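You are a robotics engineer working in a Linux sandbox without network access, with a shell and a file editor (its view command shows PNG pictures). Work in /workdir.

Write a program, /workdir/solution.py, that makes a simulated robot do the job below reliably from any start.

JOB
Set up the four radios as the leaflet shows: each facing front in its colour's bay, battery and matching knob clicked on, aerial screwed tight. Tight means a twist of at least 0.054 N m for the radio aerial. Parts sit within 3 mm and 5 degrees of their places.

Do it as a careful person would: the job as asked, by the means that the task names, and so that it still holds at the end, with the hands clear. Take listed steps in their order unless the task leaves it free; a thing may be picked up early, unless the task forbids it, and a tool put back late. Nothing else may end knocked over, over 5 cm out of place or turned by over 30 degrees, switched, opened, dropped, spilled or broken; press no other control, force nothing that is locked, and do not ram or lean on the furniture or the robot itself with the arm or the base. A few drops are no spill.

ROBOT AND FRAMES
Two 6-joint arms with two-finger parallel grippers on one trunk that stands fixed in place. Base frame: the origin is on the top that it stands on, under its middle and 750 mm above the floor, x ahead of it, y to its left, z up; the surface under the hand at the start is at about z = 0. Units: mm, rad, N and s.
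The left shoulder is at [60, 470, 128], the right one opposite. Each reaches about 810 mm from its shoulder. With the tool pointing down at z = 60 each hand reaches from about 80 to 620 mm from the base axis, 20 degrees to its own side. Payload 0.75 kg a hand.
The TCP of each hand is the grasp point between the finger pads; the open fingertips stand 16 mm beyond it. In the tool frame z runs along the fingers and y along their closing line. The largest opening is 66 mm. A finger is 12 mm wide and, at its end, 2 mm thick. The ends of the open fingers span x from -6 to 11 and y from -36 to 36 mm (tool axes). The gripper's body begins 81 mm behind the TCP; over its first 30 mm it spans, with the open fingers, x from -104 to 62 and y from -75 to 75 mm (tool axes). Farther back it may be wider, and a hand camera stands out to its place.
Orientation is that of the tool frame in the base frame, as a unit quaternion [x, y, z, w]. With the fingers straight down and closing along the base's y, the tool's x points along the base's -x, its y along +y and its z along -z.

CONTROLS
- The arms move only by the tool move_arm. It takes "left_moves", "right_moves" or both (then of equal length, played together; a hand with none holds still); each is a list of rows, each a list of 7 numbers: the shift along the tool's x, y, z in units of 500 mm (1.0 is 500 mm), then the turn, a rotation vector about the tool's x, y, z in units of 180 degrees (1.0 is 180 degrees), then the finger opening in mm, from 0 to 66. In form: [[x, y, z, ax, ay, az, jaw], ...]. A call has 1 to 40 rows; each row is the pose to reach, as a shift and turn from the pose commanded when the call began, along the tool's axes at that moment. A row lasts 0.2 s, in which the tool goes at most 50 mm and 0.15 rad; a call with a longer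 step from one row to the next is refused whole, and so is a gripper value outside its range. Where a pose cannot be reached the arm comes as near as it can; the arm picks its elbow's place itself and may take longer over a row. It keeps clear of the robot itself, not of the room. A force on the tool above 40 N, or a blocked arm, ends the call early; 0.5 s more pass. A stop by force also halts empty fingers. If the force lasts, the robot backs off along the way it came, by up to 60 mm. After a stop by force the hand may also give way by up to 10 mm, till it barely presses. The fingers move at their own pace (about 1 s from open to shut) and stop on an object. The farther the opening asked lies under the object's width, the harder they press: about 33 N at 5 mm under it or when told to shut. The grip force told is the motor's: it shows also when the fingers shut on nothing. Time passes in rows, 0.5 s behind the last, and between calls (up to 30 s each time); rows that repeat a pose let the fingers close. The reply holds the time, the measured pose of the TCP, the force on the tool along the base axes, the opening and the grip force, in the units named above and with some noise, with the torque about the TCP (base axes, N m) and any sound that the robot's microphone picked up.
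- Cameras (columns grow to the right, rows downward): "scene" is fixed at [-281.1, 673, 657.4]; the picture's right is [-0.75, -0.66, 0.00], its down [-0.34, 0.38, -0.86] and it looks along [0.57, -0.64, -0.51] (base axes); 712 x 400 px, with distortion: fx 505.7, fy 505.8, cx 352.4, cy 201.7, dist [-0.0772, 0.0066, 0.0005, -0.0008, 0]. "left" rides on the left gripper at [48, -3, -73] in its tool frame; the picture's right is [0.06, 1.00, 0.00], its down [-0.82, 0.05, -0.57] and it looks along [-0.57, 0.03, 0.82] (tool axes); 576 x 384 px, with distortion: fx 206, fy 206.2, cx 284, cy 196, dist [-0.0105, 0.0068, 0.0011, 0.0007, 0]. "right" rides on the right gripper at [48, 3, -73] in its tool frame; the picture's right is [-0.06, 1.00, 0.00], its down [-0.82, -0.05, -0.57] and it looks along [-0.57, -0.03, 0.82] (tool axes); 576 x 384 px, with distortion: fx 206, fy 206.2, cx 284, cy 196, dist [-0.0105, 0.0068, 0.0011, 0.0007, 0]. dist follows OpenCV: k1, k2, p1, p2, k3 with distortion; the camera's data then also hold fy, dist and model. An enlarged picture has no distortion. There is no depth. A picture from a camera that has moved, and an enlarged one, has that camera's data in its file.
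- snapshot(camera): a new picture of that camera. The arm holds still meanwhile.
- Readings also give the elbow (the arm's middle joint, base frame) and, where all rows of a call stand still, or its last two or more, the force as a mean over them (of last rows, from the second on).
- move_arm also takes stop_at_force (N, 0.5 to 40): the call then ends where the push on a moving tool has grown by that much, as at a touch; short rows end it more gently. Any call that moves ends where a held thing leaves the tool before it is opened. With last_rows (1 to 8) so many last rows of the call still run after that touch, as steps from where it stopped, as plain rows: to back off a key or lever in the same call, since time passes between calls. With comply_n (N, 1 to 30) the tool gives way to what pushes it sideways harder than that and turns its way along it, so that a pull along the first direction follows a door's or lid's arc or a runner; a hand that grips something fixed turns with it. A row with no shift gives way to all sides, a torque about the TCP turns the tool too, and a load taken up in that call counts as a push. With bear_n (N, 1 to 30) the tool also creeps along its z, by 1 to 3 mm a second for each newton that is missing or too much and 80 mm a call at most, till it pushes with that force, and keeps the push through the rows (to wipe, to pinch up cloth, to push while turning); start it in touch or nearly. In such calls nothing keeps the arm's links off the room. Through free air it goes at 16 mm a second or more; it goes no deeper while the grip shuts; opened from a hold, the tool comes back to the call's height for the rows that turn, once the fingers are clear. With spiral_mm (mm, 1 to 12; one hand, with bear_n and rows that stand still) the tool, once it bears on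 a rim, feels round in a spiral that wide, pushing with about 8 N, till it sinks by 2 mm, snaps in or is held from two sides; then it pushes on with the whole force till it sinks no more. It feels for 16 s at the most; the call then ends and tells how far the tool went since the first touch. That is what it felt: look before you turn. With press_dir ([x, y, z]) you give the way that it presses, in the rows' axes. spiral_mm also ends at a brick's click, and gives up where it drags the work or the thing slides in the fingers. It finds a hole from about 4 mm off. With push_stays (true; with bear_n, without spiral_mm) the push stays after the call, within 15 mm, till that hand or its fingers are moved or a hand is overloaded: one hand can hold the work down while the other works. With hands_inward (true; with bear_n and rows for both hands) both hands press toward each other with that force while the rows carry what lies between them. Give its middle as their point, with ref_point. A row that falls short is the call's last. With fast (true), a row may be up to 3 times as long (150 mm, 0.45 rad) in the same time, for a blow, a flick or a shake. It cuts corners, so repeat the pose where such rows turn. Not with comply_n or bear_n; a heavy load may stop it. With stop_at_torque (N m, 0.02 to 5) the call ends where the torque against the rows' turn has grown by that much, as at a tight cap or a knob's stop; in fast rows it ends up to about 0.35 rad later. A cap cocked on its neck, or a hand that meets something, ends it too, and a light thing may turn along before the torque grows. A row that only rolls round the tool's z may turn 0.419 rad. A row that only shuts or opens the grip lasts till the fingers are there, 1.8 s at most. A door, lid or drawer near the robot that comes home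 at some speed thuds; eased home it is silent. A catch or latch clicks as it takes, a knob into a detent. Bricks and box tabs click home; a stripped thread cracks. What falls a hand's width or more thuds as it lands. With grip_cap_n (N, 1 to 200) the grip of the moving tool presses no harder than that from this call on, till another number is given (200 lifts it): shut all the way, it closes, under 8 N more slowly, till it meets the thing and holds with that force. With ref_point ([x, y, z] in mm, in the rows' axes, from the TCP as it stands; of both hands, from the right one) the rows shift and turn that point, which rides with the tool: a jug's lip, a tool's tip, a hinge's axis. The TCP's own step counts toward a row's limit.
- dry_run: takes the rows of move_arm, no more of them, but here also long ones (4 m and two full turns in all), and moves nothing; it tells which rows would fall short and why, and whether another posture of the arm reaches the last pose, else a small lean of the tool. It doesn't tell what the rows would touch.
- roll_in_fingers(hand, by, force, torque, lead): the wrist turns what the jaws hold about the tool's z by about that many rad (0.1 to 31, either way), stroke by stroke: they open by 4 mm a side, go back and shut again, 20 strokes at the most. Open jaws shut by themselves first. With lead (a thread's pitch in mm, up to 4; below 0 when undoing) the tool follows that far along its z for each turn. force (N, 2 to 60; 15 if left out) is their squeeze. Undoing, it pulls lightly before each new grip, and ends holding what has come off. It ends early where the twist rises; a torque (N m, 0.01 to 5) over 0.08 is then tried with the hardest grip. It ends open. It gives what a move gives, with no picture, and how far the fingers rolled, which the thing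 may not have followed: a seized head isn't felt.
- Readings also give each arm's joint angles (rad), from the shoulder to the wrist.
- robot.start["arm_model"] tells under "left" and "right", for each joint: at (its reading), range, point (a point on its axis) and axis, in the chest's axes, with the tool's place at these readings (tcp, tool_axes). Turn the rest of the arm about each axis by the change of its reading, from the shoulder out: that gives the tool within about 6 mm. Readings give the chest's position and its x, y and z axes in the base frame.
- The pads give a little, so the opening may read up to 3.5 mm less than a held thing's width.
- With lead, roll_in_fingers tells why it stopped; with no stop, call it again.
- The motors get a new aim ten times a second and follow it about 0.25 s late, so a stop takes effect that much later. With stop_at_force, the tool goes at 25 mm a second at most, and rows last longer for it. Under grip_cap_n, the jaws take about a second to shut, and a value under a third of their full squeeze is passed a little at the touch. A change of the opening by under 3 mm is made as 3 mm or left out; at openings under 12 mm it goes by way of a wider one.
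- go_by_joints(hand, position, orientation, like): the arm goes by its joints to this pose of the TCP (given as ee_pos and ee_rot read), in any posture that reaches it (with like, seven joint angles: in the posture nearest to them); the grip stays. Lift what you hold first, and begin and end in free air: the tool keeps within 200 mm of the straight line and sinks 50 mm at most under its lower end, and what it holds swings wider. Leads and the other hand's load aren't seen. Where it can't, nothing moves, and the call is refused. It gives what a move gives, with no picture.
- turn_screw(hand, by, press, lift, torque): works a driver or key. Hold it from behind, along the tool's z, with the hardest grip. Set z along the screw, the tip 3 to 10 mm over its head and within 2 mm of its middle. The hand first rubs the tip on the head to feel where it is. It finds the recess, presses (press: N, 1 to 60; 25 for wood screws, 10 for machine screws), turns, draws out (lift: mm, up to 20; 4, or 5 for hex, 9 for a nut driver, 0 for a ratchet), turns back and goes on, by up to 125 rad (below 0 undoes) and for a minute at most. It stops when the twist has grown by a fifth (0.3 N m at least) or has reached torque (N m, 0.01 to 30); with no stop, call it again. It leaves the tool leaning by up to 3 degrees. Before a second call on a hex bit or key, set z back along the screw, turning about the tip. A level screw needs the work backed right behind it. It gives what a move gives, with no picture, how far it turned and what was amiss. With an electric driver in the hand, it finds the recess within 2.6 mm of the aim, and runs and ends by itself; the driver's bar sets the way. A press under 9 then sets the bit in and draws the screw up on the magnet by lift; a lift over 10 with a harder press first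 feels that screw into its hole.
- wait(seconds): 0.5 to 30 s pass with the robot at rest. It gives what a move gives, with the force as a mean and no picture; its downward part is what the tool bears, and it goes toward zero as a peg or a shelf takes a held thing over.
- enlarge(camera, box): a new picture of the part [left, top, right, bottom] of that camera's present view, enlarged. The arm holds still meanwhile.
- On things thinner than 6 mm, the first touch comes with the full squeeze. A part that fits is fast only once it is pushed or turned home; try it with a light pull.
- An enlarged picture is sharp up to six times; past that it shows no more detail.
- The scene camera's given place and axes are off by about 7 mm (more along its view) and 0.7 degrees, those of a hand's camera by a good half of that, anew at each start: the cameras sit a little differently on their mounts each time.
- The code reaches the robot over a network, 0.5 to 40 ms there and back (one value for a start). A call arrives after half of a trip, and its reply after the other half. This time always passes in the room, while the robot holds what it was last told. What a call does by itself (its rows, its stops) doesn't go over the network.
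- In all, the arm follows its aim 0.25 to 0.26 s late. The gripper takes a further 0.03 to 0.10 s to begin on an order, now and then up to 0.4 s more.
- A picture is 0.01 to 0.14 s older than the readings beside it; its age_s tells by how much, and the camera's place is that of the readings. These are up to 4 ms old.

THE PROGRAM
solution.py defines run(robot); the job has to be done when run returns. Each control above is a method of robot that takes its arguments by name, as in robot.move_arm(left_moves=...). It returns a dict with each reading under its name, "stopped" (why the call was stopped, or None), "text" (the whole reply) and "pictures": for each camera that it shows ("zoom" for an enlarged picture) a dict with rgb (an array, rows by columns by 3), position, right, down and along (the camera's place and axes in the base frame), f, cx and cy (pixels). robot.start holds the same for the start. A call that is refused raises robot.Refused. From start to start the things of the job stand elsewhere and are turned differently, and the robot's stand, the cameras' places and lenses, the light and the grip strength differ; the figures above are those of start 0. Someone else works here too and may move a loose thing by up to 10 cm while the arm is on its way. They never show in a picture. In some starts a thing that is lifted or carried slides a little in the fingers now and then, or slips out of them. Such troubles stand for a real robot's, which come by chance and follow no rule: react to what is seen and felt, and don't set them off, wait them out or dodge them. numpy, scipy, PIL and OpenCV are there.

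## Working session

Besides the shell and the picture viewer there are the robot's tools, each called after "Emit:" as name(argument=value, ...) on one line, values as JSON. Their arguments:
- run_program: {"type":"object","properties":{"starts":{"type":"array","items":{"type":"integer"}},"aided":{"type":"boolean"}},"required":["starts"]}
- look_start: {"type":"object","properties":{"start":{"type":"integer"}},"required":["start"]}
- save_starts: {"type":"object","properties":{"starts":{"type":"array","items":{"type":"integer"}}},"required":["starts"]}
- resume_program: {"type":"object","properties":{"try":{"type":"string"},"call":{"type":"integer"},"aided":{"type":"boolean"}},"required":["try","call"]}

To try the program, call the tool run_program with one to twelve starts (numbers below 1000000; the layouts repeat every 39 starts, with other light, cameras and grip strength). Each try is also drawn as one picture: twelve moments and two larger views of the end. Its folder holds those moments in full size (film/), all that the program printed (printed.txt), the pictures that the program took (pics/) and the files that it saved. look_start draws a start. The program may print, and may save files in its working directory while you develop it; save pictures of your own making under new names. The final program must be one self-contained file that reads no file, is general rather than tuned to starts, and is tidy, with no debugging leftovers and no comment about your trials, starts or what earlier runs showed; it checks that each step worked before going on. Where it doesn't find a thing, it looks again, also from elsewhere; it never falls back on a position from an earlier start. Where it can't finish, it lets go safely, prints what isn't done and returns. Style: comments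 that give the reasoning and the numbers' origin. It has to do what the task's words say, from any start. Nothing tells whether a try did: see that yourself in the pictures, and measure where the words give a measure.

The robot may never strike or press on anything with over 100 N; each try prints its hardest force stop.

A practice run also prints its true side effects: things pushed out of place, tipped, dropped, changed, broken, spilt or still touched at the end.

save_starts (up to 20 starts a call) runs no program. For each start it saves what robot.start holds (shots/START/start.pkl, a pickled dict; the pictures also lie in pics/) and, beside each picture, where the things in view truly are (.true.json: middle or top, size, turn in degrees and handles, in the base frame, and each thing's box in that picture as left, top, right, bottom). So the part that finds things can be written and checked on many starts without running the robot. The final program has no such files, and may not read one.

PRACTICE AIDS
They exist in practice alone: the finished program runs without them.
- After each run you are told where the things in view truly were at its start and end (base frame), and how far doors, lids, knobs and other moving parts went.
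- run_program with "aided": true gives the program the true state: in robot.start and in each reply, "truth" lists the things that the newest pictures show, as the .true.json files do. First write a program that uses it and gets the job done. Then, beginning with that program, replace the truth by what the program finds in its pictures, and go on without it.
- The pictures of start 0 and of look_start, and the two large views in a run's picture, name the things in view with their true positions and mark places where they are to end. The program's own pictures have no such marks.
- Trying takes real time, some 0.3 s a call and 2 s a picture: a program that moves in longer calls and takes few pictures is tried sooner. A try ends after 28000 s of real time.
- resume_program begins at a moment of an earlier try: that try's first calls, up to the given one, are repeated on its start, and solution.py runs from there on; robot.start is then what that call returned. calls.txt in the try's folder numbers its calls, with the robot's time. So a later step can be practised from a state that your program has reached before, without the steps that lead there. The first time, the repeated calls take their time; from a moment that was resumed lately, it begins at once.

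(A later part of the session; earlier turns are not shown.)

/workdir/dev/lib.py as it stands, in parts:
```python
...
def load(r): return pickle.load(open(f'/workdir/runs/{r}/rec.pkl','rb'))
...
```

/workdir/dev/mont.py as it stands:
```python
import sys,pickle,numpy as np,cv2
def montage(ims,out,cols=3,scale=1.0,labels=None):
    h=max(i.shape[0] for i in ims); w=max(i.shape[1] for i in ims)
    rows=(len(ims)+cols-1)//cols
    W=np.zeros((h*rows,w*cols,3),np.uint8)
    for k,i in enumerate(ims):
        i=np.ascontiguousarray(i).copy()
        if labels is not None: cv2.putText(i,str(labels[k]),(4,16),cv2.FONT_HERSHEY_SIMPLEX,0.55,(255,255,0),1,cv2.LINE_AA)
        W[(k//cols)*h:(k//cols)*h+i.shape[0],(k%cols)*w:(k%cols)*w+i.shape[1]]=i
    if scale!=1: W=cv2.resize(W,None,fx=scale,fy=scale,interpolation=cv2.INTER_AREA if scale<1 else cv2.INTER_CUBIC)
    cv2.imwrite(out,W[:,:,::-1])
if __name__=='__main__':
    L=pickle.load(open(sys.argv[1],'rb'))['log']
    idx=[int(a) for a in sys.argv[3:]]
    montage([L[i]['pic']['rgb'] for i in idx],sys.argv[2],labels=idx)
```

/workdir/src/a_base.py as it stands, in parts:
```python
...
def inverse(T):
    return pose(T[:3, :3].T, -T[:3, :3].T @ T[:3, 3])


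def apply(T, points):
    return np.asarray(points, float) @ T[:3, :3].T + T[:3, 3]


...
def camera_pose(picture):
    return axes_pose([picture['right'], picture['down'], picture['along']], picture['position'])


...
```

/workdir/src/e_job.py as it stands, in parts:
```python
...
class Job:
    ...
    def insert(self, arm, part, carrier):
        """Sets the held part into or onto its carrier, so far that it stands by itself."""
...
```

```bash
cd /workdir; cut -c1-200 runs/021_start1/log.txt
```

```text
[660]   !! roll_in_fingers ['fingers rolled: 0.995', 'strokes: 1']
[660] ROLL 1 12 0.09 [-0.3  0.7  1.4] 129 [1.1 0.  0.9] 22.0 798 [([242.0, -84.0, 144.0], 177.0)]
[661]     glide [0.6 0.2 3. ] [-0.2  0.1  0. ] [-0.2  1.7  0.9]
[662]   !! roll_in_fingers ['fingers rolled: 2.007', 'strokes: 2']
[662] ROLL 2 12 0.09 [-0.6  0.3  2.3] 123 [-0.5 -1.2  0. ] 22.3 20 [([242.0, -84.0, 144.0], 64.0)]
[663]     glide [ 0.  -0.1  2.2] [-0.3 -0.2  0. ] [-0.2 -1.6 -0.2]
[664]   !! roll_in_fingers ['fingers rolled: 2.007', 'strokes: 3']
[664] ROLL 2 10 0.06 [-0.1 -0.   2.4] 115 [-0.5 -0.5  0. ] 22.0 20 [([241.0, -84.0, 143.0], -49.0)]
[665]     glide [0.6 0.6 3.1] [-0.  -0.1  0. ] [ 2.   4.2 -0.8]
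[666]   !! roll_in_fingers ['fingers rolled: 3.997', 'strokes: 3']
[666] ROLL 4 12 0.09 [-1.8 -0.5  8.2] -17 [-1.  -0.6  0.4] 66.0 46 [([242.0, -84.0, 143.0], 83.0)]
[667]     glide [0.3 0.6 1.2] [-0.   0.1 -0. ] [-1.9 -2.5 -1.4]
[668]   !! roll_in_fingers ['fingers rolled: 3.997', 'strokes: 3']
[668] ROLL 4 20 0.09 [1.6 0.4 2.4] 30 [1.1 1.5 0.1] 21.7 17 [([241.0, -84.0, 142.0], -145.0)]
[669]     glide [0.8 1.1 0.6] [ 0.1 -0.1 -0.1] [-1.1 -4.  -1.2]
[670]   !! roll_in_fingers ['fingers rolled: 5.986', 'strokes: 4']
[670] ROLL 6 20 0.09 [ 1.1 -0.2  2.1] -47 [-0.3  1.1 -0.4] 22.0 33 [([241.0, -85.0, 141.0], -126.0)]
[671]     glide [0.  0.3 2.1] [0.1 0.  0. ] [2.  3.2 0.9]
[672]   !! roll_in_fingers ['fingers rolled: 0.14', 'strokes: 2', 'stopped: the twist at the wrist rose to the torque asked for']
[672] ROLL 6 20 0.09 [-0.5 -0.2  5.1] -35 [-0.4 -0.9  0.2] 22.0 13 [([242.0, -84.0, 141.0], -123.0)]
[673]     glide [1.4 0.5 1.9] [-0.  -0.2 -0.3] [-1.8 -4.3 -2.1]
```

```bash
cd /workdir; python - <<'E'
import sys;sys.path.insert(0,'dev')
from lib import *
ims=[]
for s in (0,1,2,3):
    st=pickle.load(open(f'shots/{s}/start.pkl','rb'));p=st['pictures']['scene'];T=camera_pose(p);im=cv2.resize(p['rgb'],None,fx=2,fy=2,interpolation=cv2.INTER_CUBIC)
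    im=np.clip(im*1.5,0,255).astype(np.uint8)
    def px(P):
        c=apply(inverse(T),P);return cv2.projectPoints(c.reshape(-1,1,3),np.zeros(3),np.zeros(3),np.array([[p['f'],0,p['cx']],[0,p['fy'],p['cy']],[0,0,1.]]),np.array(p['dist'],float))[0][:,0]*2
    for x,col in ((0,(255,0,0)),(-100,(0,255,0)),(100,(0,200,255))):
        for u,v in px(np.array([(x,0,z) for z in range(0,501,50)],float)): cv2.circle(im,(int(u),int(v)),3,col,-1)
    c=px(np.array([(0,0,200.)]))[0].astype(int);x0=np.clip(c[0]-300,0,1424-600)
    ims.append(im[:,x0:x0+600])
montage(ims,'pics/a.png',scale=0.62)
E
```

```text
(no output)
```

View /workdir/pics/a.png

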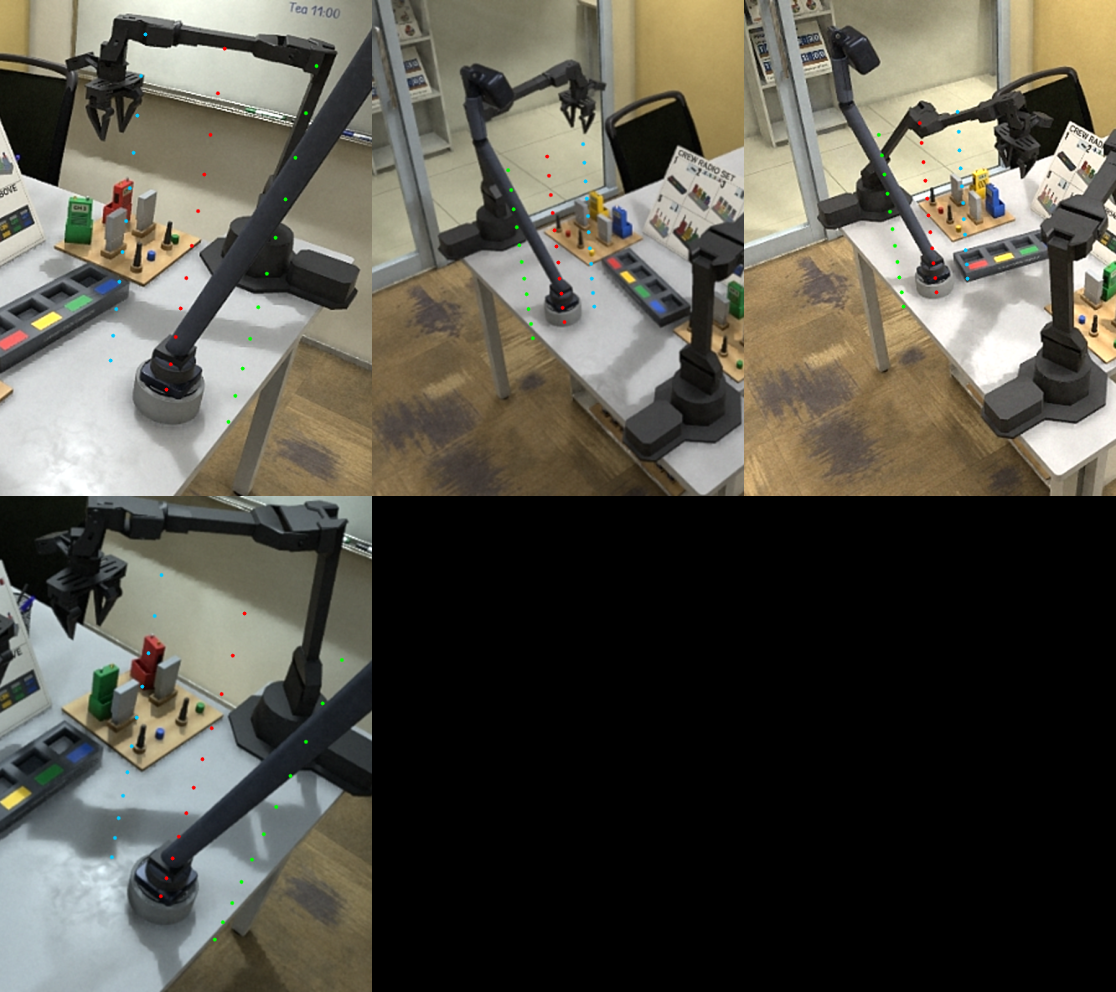

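```bash
cd /workdir; ls; wc -l src/*.py dev/hook.py; cat src/a_base.py src/b_arm.py
```

```text
__pycache__
dev
pics
runs
shots
solution.py
src
start0
   99 src/a_base.py
  239 src/b_arm.py
  143 src/c_shapes.py
  352 src/d_vision.py
  557 src/e_job.py
   87 dev/hook.py
 1477 total
"""Sets up four radios in their charger: radios, batteries, knobs, aerials, in the leaflet's order.

The arms' readings are off by degrees and the fits leave about a millimetre of room, so everything
rests on the hand cameras: models of the parts are fitted to the edges in the pictures, first to
calibrate each arm, then from close by before every grasp and every insertion.
Units are mm, rad and N unless a name or comment says degrees. Poses are 4 x 4 matrices.
"""
import itertools
import math

import cv2
import numpy as np
from scipy.optimize import least_squares, nnls
from scipy.spatial.transform import Rotation

DEG = math.pi / 180
X, Y, Z = np.eye(3)


class Trouble(Exception):
    """A step did not work; the text says which."""


class Lost(Trouble):
    """A part is not where it was thought to be."""

    def __init__(self, part):
        super().__init__(f'the {part} is not where it was')
        self.part = part


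# ---------------------------------------------------------------- poses

def pose(rotation=None, position=(0, 0, 0)):
    T = np.eye(4)
    T[:3, 3] = position
    if rotation is not None:
        T[:3, :3] = rotation
    return T


def turn(vector):
    return cv2.Rodrigues(np.asarray(vector, float))[0]


def shift(x=0.0, y=0.0, z=0.0):
    return pose(None, (x, y, z))


def upright(x, y, z, yaw):
    return pose(turn(Z * yaw), (x, y, z))


def inverse(T):
    return pose(T[:3, :3].T, -T[:3, :3].T @ T[:3, 3])


def apply(T, points):
    return np.asarray(points, float) @ T[:3, :3].T + T[:3, 3]


def from_twist(v):
    return pose(turn(v[3:]), v[:3])


def to_twist(T):
    return np.r_[T[:3, 3], Rotation.from_matrix(T[:3, :3]).as_rotvec()]


def yaw_of(T):
    return math.atan2(T[1, 0], T[0, 0])


def tilt_of(T):
    return math.acos(min(1.0, T[2, 2]))


def unit(v):
    return v / np.maximum(np.linalg.norm(v, axis=-1, keepdims=True), 1e-9)


def wrap(angle):
    return (angle + math.pi) % (2 * math.pi) - math.pi


def axes_pose(axes, position):
    """Pose from three rounded axes, made orthonormal again."""
    u, _, v = np.linalg.svd(np.transpose(axes))
    return pose(u @ v, position)


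def camera_pose(picture):
    return axes_pose([picture['right'], picture['down'], picture['along']], picture['position'])


def hand_down(position, yaw):
    """Tool pose with the fingers straight down and the camera on the side that yaw points to."""
    return pose(turn(Z * yaw) @ np.diag([1.0, -1.0, -1.0]), position)


# ---------------------------------------------------------------- one arm

JOINTS = [0, 1, 3, 4, 5, 6]     # the third of the seven readings is no joint
WRIST = 200.0                   # from the wrist's centre to the TCP (arm model)
STRETCH = 600.0                 # shoulder to wrist: 606 when straight, less a margin
ELBOW_CRANK = 0.197             # the elbow's reading when the arm is straight (arm model)
ROLL_LIMIT = 164 * DEG          # the robot allows the last joint 170 degrees each way
FINGERTIP = 16.0
PAD_X = 2.6                     # the middle of the pads lies this far along the tool's x
# Friction holds a joint until its command leads by about this much. These are three quarters of
# the measured leads, so that making up for them errs on the short side.
PLAY = np.array([0.17, 0.80, 0.50, 0.18, 0.28, 0.20]) * DEG


class Chain:
    """The nominal kinematics given in robot.start."""

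    def __init__(self, start, side):
        model, chest = start['arm_model'][side], np.array(start['chest position'])
        self.at = np.array(model['at'])[JOINTS]
        self.points = np.array(model['point'])[JOINTS] + chest
        self.axes = unit(np.array(model['axis'])[JOINTS])
        self.tool = axes_pose(model['tool_axes'], model['tcp'] + chest)
        self.shoulder = self.points[1]

    def forward(self, q):
        """The tool's pose, and each joint's axis and a point on it."""
        T, axes, points = np.eye(4), [], []
        for axis, point, angle in zip(self.axes, self.points, q - self.at):
            axes.append(T[:3, :3] @ axis)
            points.append(apply(T, point))
            R = turn(axis * angle)
            T = T @ pose(R, point - R @ point)
        return T @ self.tool, np.array(axes), np.array(points)

    def solve(self, goal, q):
        """Joint angles for a pose, by Newton's method from q."""
        for _ in range(40):
            T, axes, points = self.forward(q)
            spin = to_twist(goal @ inverse(T))[3:]
            error = np.r_[goal[:3, 3] - T[:3, 3], WRIST * spin]
            if np.abs(error).max() < 2e-3:
                break
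            J = np.r_[np.cross(axes, T[:3, 3] - points).T, WRIST * axes.T]
            step = np.linalg.solve(J.T @ J + np.eye(6), J.T @ error)
            q = q + step / max(1.0, np.abs(step).max() / 0.4)
        return q

    def overhang(self, q):
        """How far the hand hangs out from the shoulder and elbow (m): their load goes with it."""
        T, axes, points = self.forward(q)
        return np.array([axes[j] @ np.cross(T[:3, 3] - points[j], -Z) if j in (1, 2) else 0.0
                         for j in range(6)]) / 1000


class Arm:
    """Moves one hand to true poses, given a calibration of its readings."""

    # The calibration: joint offsets, shift and turn of the arm's foot, shift and turn of the camera
    # on its mount, sag of shoulder and elbow per metre of overhang. SPREAD is what to expect of each.
    SPREAD = np.r_[[2.5 * DEG] * 6, [6.0] * 3, [0.7 * DEG] * 3, [4.0] * 3, [0.5 * DEG] * 3, [1.5 * DEG] * 2]

    def __init__(self, robot, side):
        self.robot, self.side = robot, side
        self.sign = 1 if side == 'left' else -1
        self.chain = Chain(robot.start, side)
        self.cal = np.zeros(len(self.SPREAD))
        self.clicked = False
        self.take_readings(robot.start)
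        self.mount = inverse(self.read) @ camera_pose(robot.start['pictures'][side])
        self.jaw = 66.0
        self.held = None
        self.white = None           # the table's colour in this camera
        self.mount_misfit = None    # how well a pose of the camera explains the fingers' edges
        self.forget_command()

    def take_readings(self, reply):
        side = self.side
        self.read = pose(Rotation.from_quat(reply[side + '_ee_rot']).as_matrix(), reply[side + '_ee_pos'])
        # The pose is read more finely than the joints, so their angles are worked out from it.
        self.q = self.chain.solve(self.read, np.array(reply[side + '_joint angles'])[JOINTS])
        self.force = np.array(reply[side + '_wrist_force'])
        self.width = reply[side + '_gripper_width']
        self.reply = reply
        self.clicked |= 'snap' in reply['text'] or 'click' in reply['text']

    def forget_command(self):
        """Rows count from the commanded pose, which is never told; after a stop it is near the tool."""
        self.aim, self.aim_q, self.play = self.read.copy(), self.q.copy(), np.zeros(6)

    def offsets(self, q, cal):
        return cal[:6] + np.r_[0, cal[18:20], 0, 0, 0] * self.chain.overhang(q)

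    def foot(self, cal):
        return shift(*self.chain.shoulder) @ from_twist(cal[6:12]) @ shift(*-self.chain.shoulder)

    def tool_at(self, q, cal=None):
        cal = self.cal if cal is None else cal
        return self.foot(cal) @ self.chain.forward(q + self.offsets(q, cal))[0]

    def eye(self, cal=None):
        """The camera's true pose in the tool frame."""
        return self.mount @ from_twist((self.cal if cal is None else cal)[12:18])

    @property
    def tool(self):
        return self.tool_at(self.q)

    def joints_for(self, goal, near=None):
        """Readings at which the tool is truly at goal: near given ones, else elbow up, wrist unwound."""
        if near is None:
            out = goal[:3, 3] - WRIST * goal[:3, 2] - self.chain.shoulder
            bearing = math.atan2(out[1], out[0])
            bend = math.acos(min(np.linalg.norm(out) / 606, 0.995))
            shoulder = math.acos(unit(out)[2]) - bend - ELBOW_CRANK
            elbow = 2 * bend + ELBOW_CRANK
            seed = np.array([bearing, shoulder, elbow, 0.0, math.pi - shoulder - elbow,
                             wrap(bearing - yaw_of(goal) + math.pi)])
        else:
            seed = near + self.offsets(near, self.cal)
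        true = self.chain.solve(inverse(self.foot(self.cal)) @ goal, seed)
        q = true - self.offsets(true - self.offsets(true, self.cal), self.cal)
        if near is None:
            q[5] = wrap(q[5])
        return q

    def stretch(self, goal):
        return np.linalg.norm(apply(goal, -WRIST * Z) - apply(self.foot(self.cal), self.chain.shoulder))

    def can_reach(self, goal):
        return self.stretch(goal) <= STRETCH and abs(self.joints_for(goal)[5]) <= ROLL_LIMIT

    def tip(self):
        """The lowest point of the fingers or of what they hold, in the tool frame."""
        if self.held is None:
            return FINGERTIP * Z
        return self.held.in_hand[:3, 3]

    def leaned(self, goal):
        """The pose itself, or, if that is too far out, leaned about its tip just enough to reach it."""
        tip = apply(goal, self.tip())
        axis = unit(np.cross(tip - self.chain.shoulder, Z))
        step = shift(*tip) @ pose(turn(axis * 0.25 * DEG)) @ shift(*-tip)
        for _ in range(200):
            if self.stretch(goal) <= STRETCH:
                break
            goal = step @ goal
        return goal

    def send(self, aims, **options):
        """Plays commanded poses as rows. False if the robot ended the call early."""
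        for first in range(0, len(aims), 40):
            part = aims[first:first + 40]
            twists = [to_twist(inverse(self.aim) @ T) for T in part]
            rows = [[float(v) for v in (*t[:3] / 500, *t[3:] / math.pi, self.jaw)] for t in twists]
            self.take_readings(self.robot.move_arm(**{self.side + '_moves': rows}, **options))
            if self.reply['stopped'] or 'out of reach' in self.reply['text']:
                self.forget_command()
                return False
            self.aim = part[-1]
            self.aim_q = self.chain.solve(self.aim, self.q)
        return True

    def follow(self, path, least=0.05 * DEG):
        """Leads the joints through a list of readings. A joint that turns back is first taken across
        its play, or the joints would set off one after the other and the tool would swerve."""
        lead = self.aim_q - self.q - self.play * PLAY
        wanted, aims, last = self.q.copy(), [], self.aim
        for q in path:
            moves = np.abs(q - wanted) > least
            self.play = np.where(moves, np.sign(q - wanted), self.play)
            wanted = np.where(moves, q, wanted)
            aim = self.chain.forward(wanted + lead + self.play * PLAY)[0]
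            step = to_twist(inverse(last) @ aim)
            count = math.ceil(max(np.linalg.norm(step[:3]) / 48, np.linalg.norm(step[3:]) / 0.145, 0.5))
            aims += [last @ from_twist(step * (k + 1) / count) for k in range(count)]
            last = aim
        return self.send(aims)

    def move(self, goal, pace=35.0):
        """Straight to a true pose, at pace mm a row, easing in and out."""
        goal, here = self.leaned(goal), self.tool
        end = self.joints_for(goal)
        end[5] = np.clip(end[5], -ROLL_LIMIT - 3 * DEG, ROLL_LIMIT + 3 * DEG)
        way = goal[:3, 3] - here[:3, 3]
        angle = max(abs(end[5] - self.q[5]), np.linalg.norm(to_twist(inverse(here) @ goal)[3:]))
        count = math.ceil(1.3 * max(np.linalg.norm(way) / pace, angle / 0.13, 0.5))
        path, q = [], self.q
        for s in np.arange(1, count) / count:
            s -= 0.5 * math.sin(2 * math.pi * s) / (2 * math.pi)
            T = self.tool_at(self.q + s * (end - self.q))
            q = self.joints_for(self.leaned(pose(T[:3, :3], here[:3, 3] + s * way)), q)
            path.append(q)
        return self.follow(path + [end])

    def miss(self, goal):
        """What the tip lacks of its place at the tool pose goal: shift and turn along the base axes."""
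        here = self.tool
        return np.r_[apply(goal, self.tip()) - apply(here, self.tip()), to_twist(goal @ inverse(here))[3:]]

    def nudge(self, goal):
        """One small step toward goal. A joint goes on in its last direction exactly but turns back
        only roughly, so turning back has to earn its cost."""
        within = np.array([0.45, 0.45, 2.0, 0.6 * DEG, 0.6 * DEG, 0.6 * DEG])    # errors that count alike
        _, axes, points = self.chain.forward(self.q)
        J = np.r_[np.cross(axes, apply(self.read, self.tip()) - points).T, axes.T] / within[:, None]
        error, best = self.miss(goal) / within, None
        for back in itertools.product((False, True), repeat=6):
            signs = np.where(self.play < 0, -1, 1) * np.where(back, -1, 1)
            sizes, rest = nnls(np.r_[J * signs, np.eye(6) / DEG * 0.5], np.r_[error, np.zeros(6)])
            cost = rest ** 2 + np.dot(back, [1, 1, 3, 1, 3, 0.5])
            if best is None or cost < best[0]:
                best = cost, sizes * signs
        return self.follow([self.q + best[1]], least=0.01 * DEG)

    def glide(self, goal, touch=math.inf):
        """Sinks to goal in steps of 3 mm, steering on the way: joints that keep moving hold a line far
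        better than joints that are corrected from rest. Ends early once the tool bears touch N more."""
        height, free = -self.miss(goal)[2], self.force[2]
        for above in np.linspace(height, 0, max(1, round(height / 3)) + 1)[1:]:
            if not self.nudge(self.leaned(shift(z=above) @ goal)) or self.force[2] - free > touch:
                break

    def press(self, force, seconds=2.4, **options):
        """Creeps along the tool's z until it pushes with that force."""
        self.send([self.aim] * round(seconds / 0.2), bear_n=force, **options)
        self.forget_command()

    def roll(self, angle, torque, pitch):
        """Screws what is between the fingers. Gives how far they rolled and whether the torque was reached."""
        self.take_readings(self.robot.roll_in_fingers(hand=self.side, by=angle, force=12, torque=torque, lead=pitch))
        self.forget_command()
        self.jaw = self.width
        return self.reply['fingers rolled'], 'torque' in (self.reply['stopped'] or '')

    def grip(self, opening):
        self.jaw = float(opening)
        self.send([self.aim] * 2)
```

```bash
cd /workdir; cat src/e_job.py
```

```text
# ---------------------------------------------------------------- the job

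class Fit:
    """How a kind of part is held and where it belongs on the part that carries it."""

    def __init__(self, centre, off_axis, closing, width, opening, seat, entry, sunk):
        self.centre = np.array(centre, float)   # where the TCP goes, in the part's frame
        self.off_axis = off_axis                # that point's place along the tool's x
        self.closing = closing                  # tool yaws that put the pads on its faces; None if round
        self.width, self.opening = width, opening
        self.seat = seat
        self.entry = entry                      # height over the seat at which it first meets its carrier
        self.sunk = sunk                        # and below which it stands by itself and may be let go

    def grasp(self, yaw):
        return hand_down(self.centre, yaw) @ shift(x=-self.off_axis)


FITS = {
    # By the tower's front and back, clear of the button on its side.
    'radio': Fit((0, TOWER_Y, 88), PAD_X, (0, math.pi), 21.5, 36, None, CHARGER_TOP - BAY_FLOOR, 3),
    # By its narrow sides, which stay free when it is home.
    'battery': Fit((0, 0, 88), PAD_X, (math.pi / 2, -math.pi / 2), 52, 63, shift(0, 12.0, 6.0), 36, 20),
    # The fingertips end 3.5 mm over its foot.
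    'knob': Fit((0, 0, 19.5), PAD_X, None, 16.5, 28, shift(*SHAFT, TOWER_TOP), SHAFT_TOP - TOWER_TOP, 4.5),
    # Near the wrist's axis, for rolling, and with the fingertips higher than the knob beside it.
    'aerial': Fit((0, 0, 36), 1.0, None, 14, 26, shift(*STUD, TOWER_TOP), STUD_TOP - TOWER_TOP, 4.8),
}


# N m: well over the 0.054 asked for, and under the 0.14 at which the fingers slip on the aerial.
TIGHTEN = 0.09


def hand_points(opening):
    """Points on the fingers, the gripper's body and the camera, in the tool frame."""
    corners = finger_corners(opening)
    finger = np.concatenate([corners[:4] + f * (corners[4:] - corners[:4]) for f in np.linspace(0, 1, 9)])
    body = [(x, y, -81) for x in np.linspace(-104, 62, 12) for y in np.linspace(-75, 75, 11)]
    camera = [(x, y, -58) for x in (35, 50, 65) for y in (-22, 0, 22)]
    return np.r_[finger, finger * (1, -1, 1), body, camera]


class Job:
    def __init__(self, robot):
        self.robot = robot
        self.arms = [Arm(robot, 'right'), Arm(robot, 'left')]
        self.charger = Part('charger', CHARGER)
        self.parts = []         # everything whose place is known
        self.active = None      # the one arm that may be away from its resting place

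    # ---- looking

    def snapshot(self, arm):
        return View(arm, self.robot.snapshot(camera=arm.side)['pictures'][arm.side])

    def enlarge(self, arm, box):
        return View(arm, self.robot.enlarge(camera=arm.side, box=[int(v) for v in box])['pictures']['zoom'])

    def zoom(self, arm, points, margin):
        """An enlarged picture that takes in these points and margin mm around them."""
        lens = self.robot.start['pictures'][arm.side]
        size = np.array(lens['rgb'].shape[1::-1])
        seen = apply(inverse(arm.tool @ arm.eye()), points)
        depth = np.maximum(seen[:, 2:], 20)
        pixels = (lens['cx'], lens['cy']) + lens['f'] * seen[:, :2] / depth
        low, high = (pixels - lens['f'] * margin / depth).min(0), (pixels + lens['f'] * margin / depth).max(0)
        half = size / 2 * np.clip(np.max((high - low) / size), 1 / 6, 1)
        middle = np.clip((low + high) / 2, half, size - half)
        return self.enlarge(arm, np.r_[middle - half, middle + half])

    def view_pose(self, arm, target, distance, yaw, pitch=0.0, roll=0.0):
        """Tool pose that puts target into the band of the picture above the fingers."""
        R = hand_down(target, yaw)[:3, :3] @ turn((roll, pitch, 0))
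        sight = turn(-6 * DEG * Y) @ Z
        return pose(R, target - R @ (arm.mount[:3, 3] + distance * sight))

    def look_from(self, arm, T):
        self.travel(arm, T)
        return self.snapshot(arm)

    def check_standing(self, arm, part):
        """Measures a part from where the hand is now. False if it is not about where it was."""
        view = self.zoom(arm, apply(part.T, part.shape.edges[:, :3]), 12)
        yaws = (0,) if part.shape.is_round else (0, -5, 5, -10, 10)
        score, T = max((scan([view], part, part.T @ upright(0, 0, 0, yaw * DEG), lattice(9, 1), self.parts)
                        for yaw in yaws), key=lambda hit: hit[0])
        sighting = Sighting(view, part, T, spread(3, 1.2, 0.3, 4), self.parts)
        if score < 0.45 or sighting.support < 0.6:
            return False
        part.T = sighting.T
        return True

    def check_charger(self, arm, x):
        """Measures the charger around the place x on its long axis."""
        view = self.snapshot(arm)
        sighting = Sighting(view, self.charger, self.charger.T, spread(3, 1.2, 0.3, 1), self.parts, (4, 3, 2, 1, 1))
        if sighting.support < 0.55:
            return False
        view = self.zoom(arm, apply(sighting.T, [(x + dx, y, CHARGER_TOP) for dx in (-60, 60) for y in (-50, 50)]), 5)
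        close = Sighting(view, self.charger, sighting.T, spread(1, 0.7, 0.2, 0.3), self.parts, (1.5, 1, 0.7, 0.7))
        self.charger.T = close.T if close.support > 0.55 else sighting.T
        return True

    def check_held(self, arm):
        """Measures how the part sits in the fingers. It can only have slid or swung between the pads."""
        part = arm.held
        if arm.width < FITS[part.name].width - 6:
            raise Trouble(f'the {part} has slipped out')
        view = self.zoom(arm, apply(arm.tool @ part.in_hand, part.shape.edges[:, :3]), 6)
        slides = lattice(8, 1, view.tool[:3, 0], view.tool[:3, 2])
        # One picture tells the distance of a small round part only to 2 mm, so its height is mostly kept.
        doubt = spread(2, 0.3, 0.7, 3) if part.shape.is_round else spread(2, 2, 3, 3)
        best = Sighting(view, part, view.tool @ part.in_hand, doubt, self.parts)
        if best.support < 0.55:
            for swing in (0, -5, 5, -10, 10, -16, 16, -24, 24):
                _, T = scan([view], part, view.tool @ pose(turn(swing * DEG * Y)) @ part.in_hand, slides)
                other = Sighting(view, part, T, doubt, self.parts)
                if other.support > best.support + 0.1:
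                    best = other
        if best.support < 0.4:
            raise Trouble(f'the {part} cannot be made out in the fingers')
        part.in_hand = inverse(view.tool) @ best.T

    # ---- survey

    def survey_charger(self, arm):
        """Finds the charger and calibrates the arm on it. Gives the sightings."""
        sightings = []

        def sight(view):
            guess = charger_from_labels(view)
            if guess is None and len(sightings) >= 3:
                guess = self.charger.T
            if guess is not None:
                sighting = Sighting(view, self.charger, guess, spread(10, 10, 4, 4), reaches=(5, 4, 3, 2, 1, 1))
                if sighting.support > 0.6:
                    sightings.append(sighting)
                    if self.charger.T is None:
                        self.charger.T = upright(*sighting.T[:2, 3], 0, yaw_of(sighting.T))
                        self.parts.append(self.charger)
                    calibrate(arm, sightings, [self.charger] if arm is self.arms[0] else [])

        for x, y, yaw in ((255, 150, 180), (170, 150, 180), (340, 150, 180), (250, 60, 90), (250, 60, -90)):
            view = self.look_from(arm, self.view_pose(arm, (x, arm.sign * y, CHARGER_TOP), 340, yaw * DEG))
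            if arm.mount_misfit is None:
                fingers = []
                for opening in (24, 66):
                    arm.grip(opening)
                    fingers.append(self.enlarge(arm, (200, 100, 380, 220)))
                calibrate_mount(arm, fingers)
                view.update()
            sight(view)
            if sightings:
                break
        else:
            raise Trouble('the charger was not found')
        # Views along it, from both sides, across it and leaning, so that every joint takes several angles.
        for along, distance, yaw, pitch, roll in ((40, 250, 0, 0, 0), (20, 270, 0, -18, 0), (20, 260, 0, 12, -15),
                                                  (80, 240, 90, 0, 0), (60, 240, 180, 0, 0), (30, 270, 180, 10, 15)):
            middle, axis = apply(self.charger.T, (0, -8, CHARGER_TOP)), self.charger.T[:3, 0]
            target = middle + along * axis * np.sign(axis @ (arm.chain.shoulder - middle))
            yaw = yaw_of(self.charger.T) + (90 + yaw) * DEG
            sight(self.look_from(arm, self.view_pose(arm, target, distance, yaw, pitch * DEG, roll * DEG)))
        if len(sightings) < 4:
            raise Trouble(f'the {arm.side} arm could not be calibrated')
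        return sightings

    def is_free(self, part, T):
        """Could the part stand at T without being inside another?"""
        axis = apply(T, np.outer(np.linspace(4, part.shape.height, 6), Z))
        return all(other.shape.distance(apply(inverse(other.T), axis)).min() > 4
                   for other in self.parts if other is not part and other.in_hand is None and other.name != 'board')

    def level_at(self, point):
        """The height of the board or the table under a point."""
        boards = [part for part in self.parts if part.name == 'board']
        on_board = any(BOARD.distance(apply(inverse(board.T), [(*point[:2], 4)]))[0] < 0 for board in boards)
        return BOARD_TOP if on_board else 0.0

    def find(self, views, part, area, level=None, spots=None, yaws=range(0, 360, 15)):
        """The best free place where the part stands in these views; None if nothing fits."""
        if spots is None:
            spots = likely_spots(views, part, area, BOARD_TOP, 8)
            spots = [np.r_[spot[:2], self.level_at(spot) if level is None else level] for spot in spots]
            spots = [spot for spot in spots if self.is_free(part, shift(*spot))][:3]
        hits = [hit for hit in search(views, part, spots, self.parts, yaws) if self.is_free(part, hit[1])]
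        return hits[0][1] if hits and hits[0][0] > 0.58 else None

    def survey_board(self, arm, sightings):
        """Finds the board on this arm's side and the parts on it, and calibrates the arm on them as well."""
        area = (120, 440, *sorted((arm.sign * 110, arm.sign * 520)))
        views, found, board = [], [], Part('board', BOARD)

        def add(name, shape, colour=None, **hints):
            part = Part(name, shape, colour)
            part.buried = HOLDER_HEIGHT if colour is None else 0.0
            known = [p for p in (self.parts if colour else found) if (p.name, p.colour) == (name, colour)]
            if len(known) < (1 if colour else 2):
                part.T = self.find(views, part, area, BOARD_TOP if board.T is None else None, **hints)
            if part.T is not None:
                found.append(part)
                self.parts.append(part)

        for stations in (((215, 310, 180), (340, 310, 180), (290, 240, 90), (290, 380, 90)),
                         ((180, 220, 150), (380, 220, 210), (180, 400, 210), (380, 400, 150))):
            views += [self.look_from(arm, self.view_pose(arm, (x, arm.sign * y, 40), 310, arm.sign * yaw * DEG))
                      for x, y, yaw in stations]
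            for name, shape in (('radio', RADIO), ('knob', KNOB)):
                for colour in COLOURS:
                    add(name, shape, colour)
            add('aerial', AERIAL)
            add('aerial', AERIAL)
            board.T = self.board_under([part for part in found if part.name == 'aerial'], views)
            for x in RING_X:
                if board.T is None:
                    add('battery', BATTERY)
                else:
                    holder = apply(board.T, (x + RING_TO_HOLDER[0], RING_Y + RING_TO_HOLDER[1], BOARD_TOP))
                    add('battery', BATTERY, spots=[holder], yaws=[yaw_of(board.T) / DEG])
            if board.T is not None and board not in self.parts:
                self.parts.append(board)
            if len(found) >= 8:
                break
        for reaches in ((4, 3, 2, 1.5), (2, 1.5, 1)):
            more = [Sighting(view, part, part.T, spread(3, 2, 0.7, 3), self.parts, reaches)
                    for view in views for part in found]
            movable = found + ([self.charger] if arm is self.arms[0] else [])
            calibrate(arm, sightings + [s for s in more if s.support > 0.6], movable)

    @staticmethod
    def board_under(aerials, views):
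        """A board's pose from the two aerials in its rings; the wood tells on which side of them it lies."""
        if len(aerials) != 2 or abs(np.linalg.norm(aerials[0].T[:2, 3] - aerials[1].T[:2, 3]) - np.ptp(RING_X)) > 6:
            return None
        a, b = (aerial.T[:2, 3] for aerial in aerials)
        boards = [upright(*(a + b) / 2, 0, math.atan2(*way[::-1])) @ shift(-np.mean(RING_X), -RING_Y)
                  for way in (b - a, a - b)]

        def wood(T):
            seen = [(view, view.pixels(apply(T, lattice(100, 10) + BOARD_TOP * Z))) for view in views]
            return np.mean(np.concatenate([view.sample(view.tint('wood'), pixels[None])[0][view.shows(pixels)]
                                           for view, pixels in seen] + [[0]]))

        return max(boards, key=wood)

    def find_again(self, part):
        """Looks for a part that is not where it was: first around that place, then all over the table."""
        for x, y in [part.T[:2, 3], (260, 0), (280, 300), (280, -300)]:
            arm = self.arms[int(y > 0)]
            views = [self.look_from(arm, self.view_pose(arm, (x + dx, y + dy, 30), 310, yaw * DEG))
                     for dx, dy, yaw in ((-60, 0, 180), (60, 0, 180), (0, -60, 90), (0, 60, -90))]
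            T = self.find(views, part, (x - 160, x + 160, y - 160, y + 160))
            if T is not None:
                part.T = T
                return
        raise Trouble(f'the {part} was not found again')

    # ---- moving about

    def safe_height(self):
        tops = [part.T[2, 3] + part.shape.height for part in self.parts if part.in_hand is None]
        return max(tops + [BOARD_TOP + RADIO.height]) + 22     # the tool may sag by 10 mm on the way

    def raised(self, arm, T):
        return shift(z=max(0.0, self.safe_height() - apply(T, arm.tip())[2])) @ T

    def move(self, arm, T, pace=35.0):
        if not arm.move(T, pace):
            raise Trouble(f'the {arm.side} arm was stopped on its way')

    def rise(self, arm):
        above = self.raised(arm, arm.tool)
        if above[2, 3] - arm.tool[2, 3] > 10:
            self.move(arm, above, 20)

    def rest(self, arm):
        self.rise(arm)
        self.move(arm, hand_down((280, arm.sign * 430, 290), math.pi))

    def travel(self, arm, T):
        """Up, across over everything, and down to T. The other arm is sent out of the way first."""
        if self.active not in (None, arm):
            self.rest(self.active)
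        self.active = arm
        self.rise(arm)
        above = self.raised(arm, T)
        self.move(arm, above)
        if above[2, 3] - T[2, 3] > 1:
            self.move(arm, T, 20)

    def clearance(self, T, opening, ignore):
        """The least gap between the hand at T, or on its way down there, and the things around."""
        points = apply(T, hand_points(opening))
        points = np.concatenate([points + z * Z for z in (0, 25, 50)])
        gaps = [part.shape.distance(apply(inverse(part.T), points)).min()
                for part in self.parts if part not in ignore and part.name != 'board']
        return min(gaps + [np.linalg.norm(points[:, :2], axis=1).min() - 60])      # the robot's own mast

    def hand_poses(self, arm, part, T, ignore=()):
        """The ways for this arm to hold the part at T: (merit, tool pose in the part's frame)."""
        fit, ways = FITS[part.name], []
        for yaw in fit.closing or np.arange(0, 360, 15) * DEG:
            tool = T @ fit.grasp(yaw)
            if arm.can_reach(tool):
                ways.append((min(self.clearance(tool, fit.opening, [part, *ignore]), 12), fit.grasp(yaw)))
        return ways

    # ---- taking and putting

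    def seat_of(self, part, carrier):
        if part.name == 'radio':
            return carrier.T @ shift(BAY_X[COLOURS.index(part.colour)], BAY_Y, BAY_FLOOR)
        return carrier.T @ FITS[part.name].seat

    def choose_grasp(self, arm, part, goal):
        """The tool's pose in the part's frame: clear of its neighbours, and within the wrist's range at goal."""
        ways = []
        for merit, grasp in self.hand_poses(arm, part, part.T):
            if part.shape.is_round or arm.can_reach(goal @ grasp):
                roll = abs(arm.joints_for(part.T @ grasp)[5])
                # A battery's pocket shows only to a camera behind the radio.
                ways.append((merit - 0.5 * roll + 2 * (part.name == 'battery' and grasp[1, 0] > 0), grasp))
        if not ways:
            raise Trouble(f'the {part} is out of reach')
        return max(ways, key=lambda way: way[0])[1]

    def pick(self, arm, part, goal):
        fit = FITS[part.name]
        grasp = self.choose_grasp(arm, part, goal)
        over = part.shape.height - (fit.centre[2] - FINGERTIP)      # lifts the fingertips to its top
        arm.jaw = 66.0
        self.travel(arm, shift(z=over + 22) @ part.T @ grasp)
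        if not self.check_standing(arm, part):
            raise Lost(part)
        arm.grip(fit.opening)
        T = self.levelled(part.T) @ grasp
        self.move(arm, shift(z=over + 8) @ T, 10)
        arm.nudge(arm.leaned(shift(z=over + 4) @ T))
        self.move(arm, shift(z=9) @ T, 10)
        arm.glide(T)
        arm.grip(0)
        if not fit.width - 5 < arm.width < fit.width + 2:
            arm.grip(fit.opening)
            raise Lost(part)
        arm.held, part.in_hand = part, inverse(arm.tool) @ part.T
        self.move(arm, shift(z=HOLDER_HEIGHT + 8) @ arm.tool, 6)
        part.buried = 0.0
        self.check_held(arm)

    @staticmethod
    def levelled(T):
        return upright(*T[:3, 3], yaw_of(T))

    def release(self, arm):
        part = arm.held
        part.T, part.in_hand, arm.held = arm.tool @ part.in_hand, None, None
        arm.grip(FITS[part.name].opening)
        self.move(arm, shift(z=part.T[2, 3] + part.shape.height + 22 - apply(arm.tool, arm.tip())[2]) @ arm.tool, 10)
        arm.grip(66)

    def holding_at(self, arm, T, yaw=None):
        """The tool pose that puts the held part at T. A round part is turned to give the tool that yaw."""
        tool = T @ inverse(arm.held.in_hand)
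        if yaw is not None:
            tool = T @ upright(0, 0, 0, yaw - yaw_of(tool)) @ inverse(arm.held.in_hand)
        return tool

    def put_down(self, arm, T):
        part, yaw = arm.held, None
        if part.shape.is_round:
            yaw = yaw_of(T @ max(self.hand_poses(arm, part, T), key=lambda way: way[0])[1])
        self.travel(arm, shift(z=22) @ self.holding_at(arm, T, yaw))
        self.check_held(arm)
        arm.glide(shift(z=-3) @ self.holding_at(arm, T, yaw), touch=5)
        arm.press(2, 0.8)
        self.release(arm)
        part.T = upright(*part.T[:2, 3], T[2, 3], yaw_of(part.T))

    def check_carrier(self, arm, part, carrier):
        """Measures the place where the part belongs."""
        if carrier is self.charger:
            seen = self.check_charger(arm, BAY_X[COLOURS.index(part.colour)])
        else:
            seen = self.check_standing(arm, carrier)
        if not seen:
            raise Trouble(f'the {carrier} is not where it was')
        self.settle(carrier)

    def settle(self, carrier):
        """What is fitted to a part goes where that part goes."""
        for part in self.parts:
            if part.home is carrier:
                part.T = self.seat_of(part, carrier)
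                self.settle(part)

    def front_yaw(self, arm, carrier, tool_pose):
        """A tool yaw with the camera before the radio, as near to square as the wrist allows."""
        yaws = [yaw_of(carrier.T) + angle * DEG for angle in (-90, -110, -70, -130, -50)]
        return next(yaw for yaw in yaws if abs(arm.joints_for(tool_pose(yaw))[5]) < ROLL_LIMIT)

    def insert(self, arm, part, carrier):
        """Sets the held part into or onto its carrier, so far that it stands by itself."""
        fit, yaw = FITS[part.name], None
        if part.shape.is_round:
            yaw = self.front_yaw(arm, carrier, lambda yaw: self.holding_at(arm, self.seat_of(part, carrier), yaw))

        def over(height, back=0.0):
            return shift(z=height) @ self.holding_at(arm, self.seat_of(part, carrier) @ shift(y=back), yaw)

        def measure():
            self.check_held(arm)
            self.check_carrier(arm, part, carrier)

        def offset():
            x, y, z = apply(inverse(self.seat_of(part, carrier)) @ arm.tool, arm.tip())
            return math.hypot(x, y), z

        if part.name == 'battery':
            # It passes the tower with only 2 mm to spare, so it comes down a little behind its place.
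            self.travel(arm, over(TOWER_TOP + 6, 6))
            measure()
            self.move(arm, over(fit.entry + 20, 4), 12)
        else:
            self.travel(arm, over(fit.entry + 20))
        measure()
        entered = False
        for spiral in (2, 2, 3, 3, 4, 4):
            if not entered:
                arm.glide(over(fit.entry + 9))
                measure()
                arm.glide(over(fit.entry - 5), touch=5)
            # The arm meets the hole about every other time; from the rim it has to feel for it.
            if entered or offset()[1] > fit.entry - 2.2:
                arm.press(6, 0.6, spiral_mm=spiral)
            if offset()[1] > fit.sunk - 1:
                arm.press(6)
            measure()
            aside, height = offset()
            entered = aside < 3.5 and height < fit.entry - 1.7
            if entered and height < fit.sunk:
                return
            if not entered:
                self.move(arm, shift(z=fit.entry + 17 - height) @ arm.tool, 8)
        raise Trouble(f'the {part} did not go into the {carrier}')

    def click_home(self, arm, part):
        """Presses a battery or knob home with the closed fingertips, in which a held one would slide.
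        Both snap in at 10 to 14 N."""
        top = apply(part.T, part.shape.height * Z)

        def on_top(yaw):
            return hand_down(top + FINGERTIP * Z, yaw) @ shift(x=-PAD_X)

        T = on_top(self.front_yaw(arm, part.home, on_top))
        arm.grip(0)
        self.travel(arm, shift(z=FITS[part.name].sunk + 12) @ T)
        arm.glide(shift(z=-1) @ T, touch=5)
        for force in (15, 20, 26, 32):
            if not arm.clicked:
                arm.press(force)
        self.move(arm, shift(z=25) @ arm.tool, 10)
        arm.grip(66)
        if not arm.clicked:
            raise Trouble(f'the {part} did not click on the {part.home}')

    def screw(self, arm, part, carrier):
        """The thread takes three turns of 1 mm. TIGHTEN is felt at the wrist beyond the arm's friction."""
        seat, rolled = self.seat_of(part, carrier), 0.0
        for _ in range(8):
            angle, tight = arm.roll(2 * math.pi, TIGHTEN, 1.0)
            rolled += angle
            if tight:
                return
            if arm.reply['stopped']:
                break
            # The hand drifts by a millimetre or two with each turn.
            height = FITS['aerial'].centre[2] + max(0.0, 3 - rolled / (2 * math.pi))
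            arm.glide(hand_down(apply(seat, height * Z), yaw_of(arm.tool)))
        raise Trouble(f'the aerial of the {carrier} did not get tight')

    def fit_on(self, arm, part, carrier):
        arm.clicked = False
        self.insert(arm, part, carrier)
        if part.name == 'aerial':
            self.screw(arm, part, carrier)
        self.release(arm)
        part.home = carrier
        self.settle(carrier)
        if part.name in ('battery', 'knob'):
            if not arm.clicked:
                self.click_home(arm, part)
        elif not self.check_standing(arm, part):
            raise Trouble(f'the {part} is not in its place')

    def handover_spot(self, part):
        """A free place on the table where both arms can take the part: (pose, tool yaw for each arm)."""
        best = None
        for x, y in itertools.product(range(130, 381, 15), range(-150, 151, 15)):
            room = min(other.shape.distance(apply(inverse(other.T), [(x, y, 5)]))[0]
                       for other in self.parts if other is not part) - (12 if part.shape.is_round else 35)
            far = max(arm.stretch(shift(x, y) @ FITS[part.name].grasp(0)) for arm in self.arms)
            if room > 8 and far < STRETCH - 5:
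                merit = min(room, 60) - 0.3 * max(0, far - 540)
                if best is None or merit > best[0]:
                    best = merit, (x, y)
        if best is None:
            raise Trouble('there is no room to hand a part over')
        return upright(*best[1], 0, math.pi / 2)

    def route(self, part, carrier):
        """The arm that takes the part next and the one that will fit it, with the cost of that."""
        grasp, seat = FITS[part.name].grasp(0), self.seat_of(part, carrier)
        taker = min(self.arms, key=lambda arm: arm.stretch(part.T @ grasp))
        fitter = min(self.arms, key=lambda arm: arm.stretch(seat @ grasp))
        for arm in (fitter, taker):
            far = max(arm.stretch(part.T @ grasp), arm.stretch(shift(z=5) @ seat @ grasp))
            if far < STRETCH - 2:
                return arm, arm, far
        return taker, fitter, 2 * STRETCH

    def install(self, part, carrier):
        for _ in range(6):
            taker, fitter, _ = self.route(part, carrier)
            goal = self.seat_of(part, carrier) if taker is fitter else self.handover_spot(part)
            try:
                self.pick(taker, part, goal)
                if taker is fitter:
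                    return self.fit_on(taker, part, carrier)
                self.put_down(taker, goal)
            except Lost as lost:
                self.find_again(lost.part)
        raise Trouble(f'the {part} could not be fitted')

    def run(self):
        for arm in self.arms:
            self.rest(arm)
        for arm in self.arms:
            self.survey_board(arm, self.survey_charger(arm))
        radios = [part for part in self.parts if part.name == 'radio']
        for name in FITS:
            parts = [part for part in self.parts if part.name == name]
            if name == 'radio':
                pairs = [(part, self.charger) for part in parts]
            elif name == 'knob':
                pairs = [(part, radio) for part in parts for radio in radios if radio.colour == part.colour]
            else:
                pairs = min((list(zip(parts, order)) for order in itertools.permutations(radios)),
                            key=lambda pairs: sum(self.route(*pair)[2] ** 2 for pair in pairs))
            for part, carrier in pairs:
                self.install(part, carrier)
        self.rest(self.active)


def run(robot):
    Job(robot).run()
```

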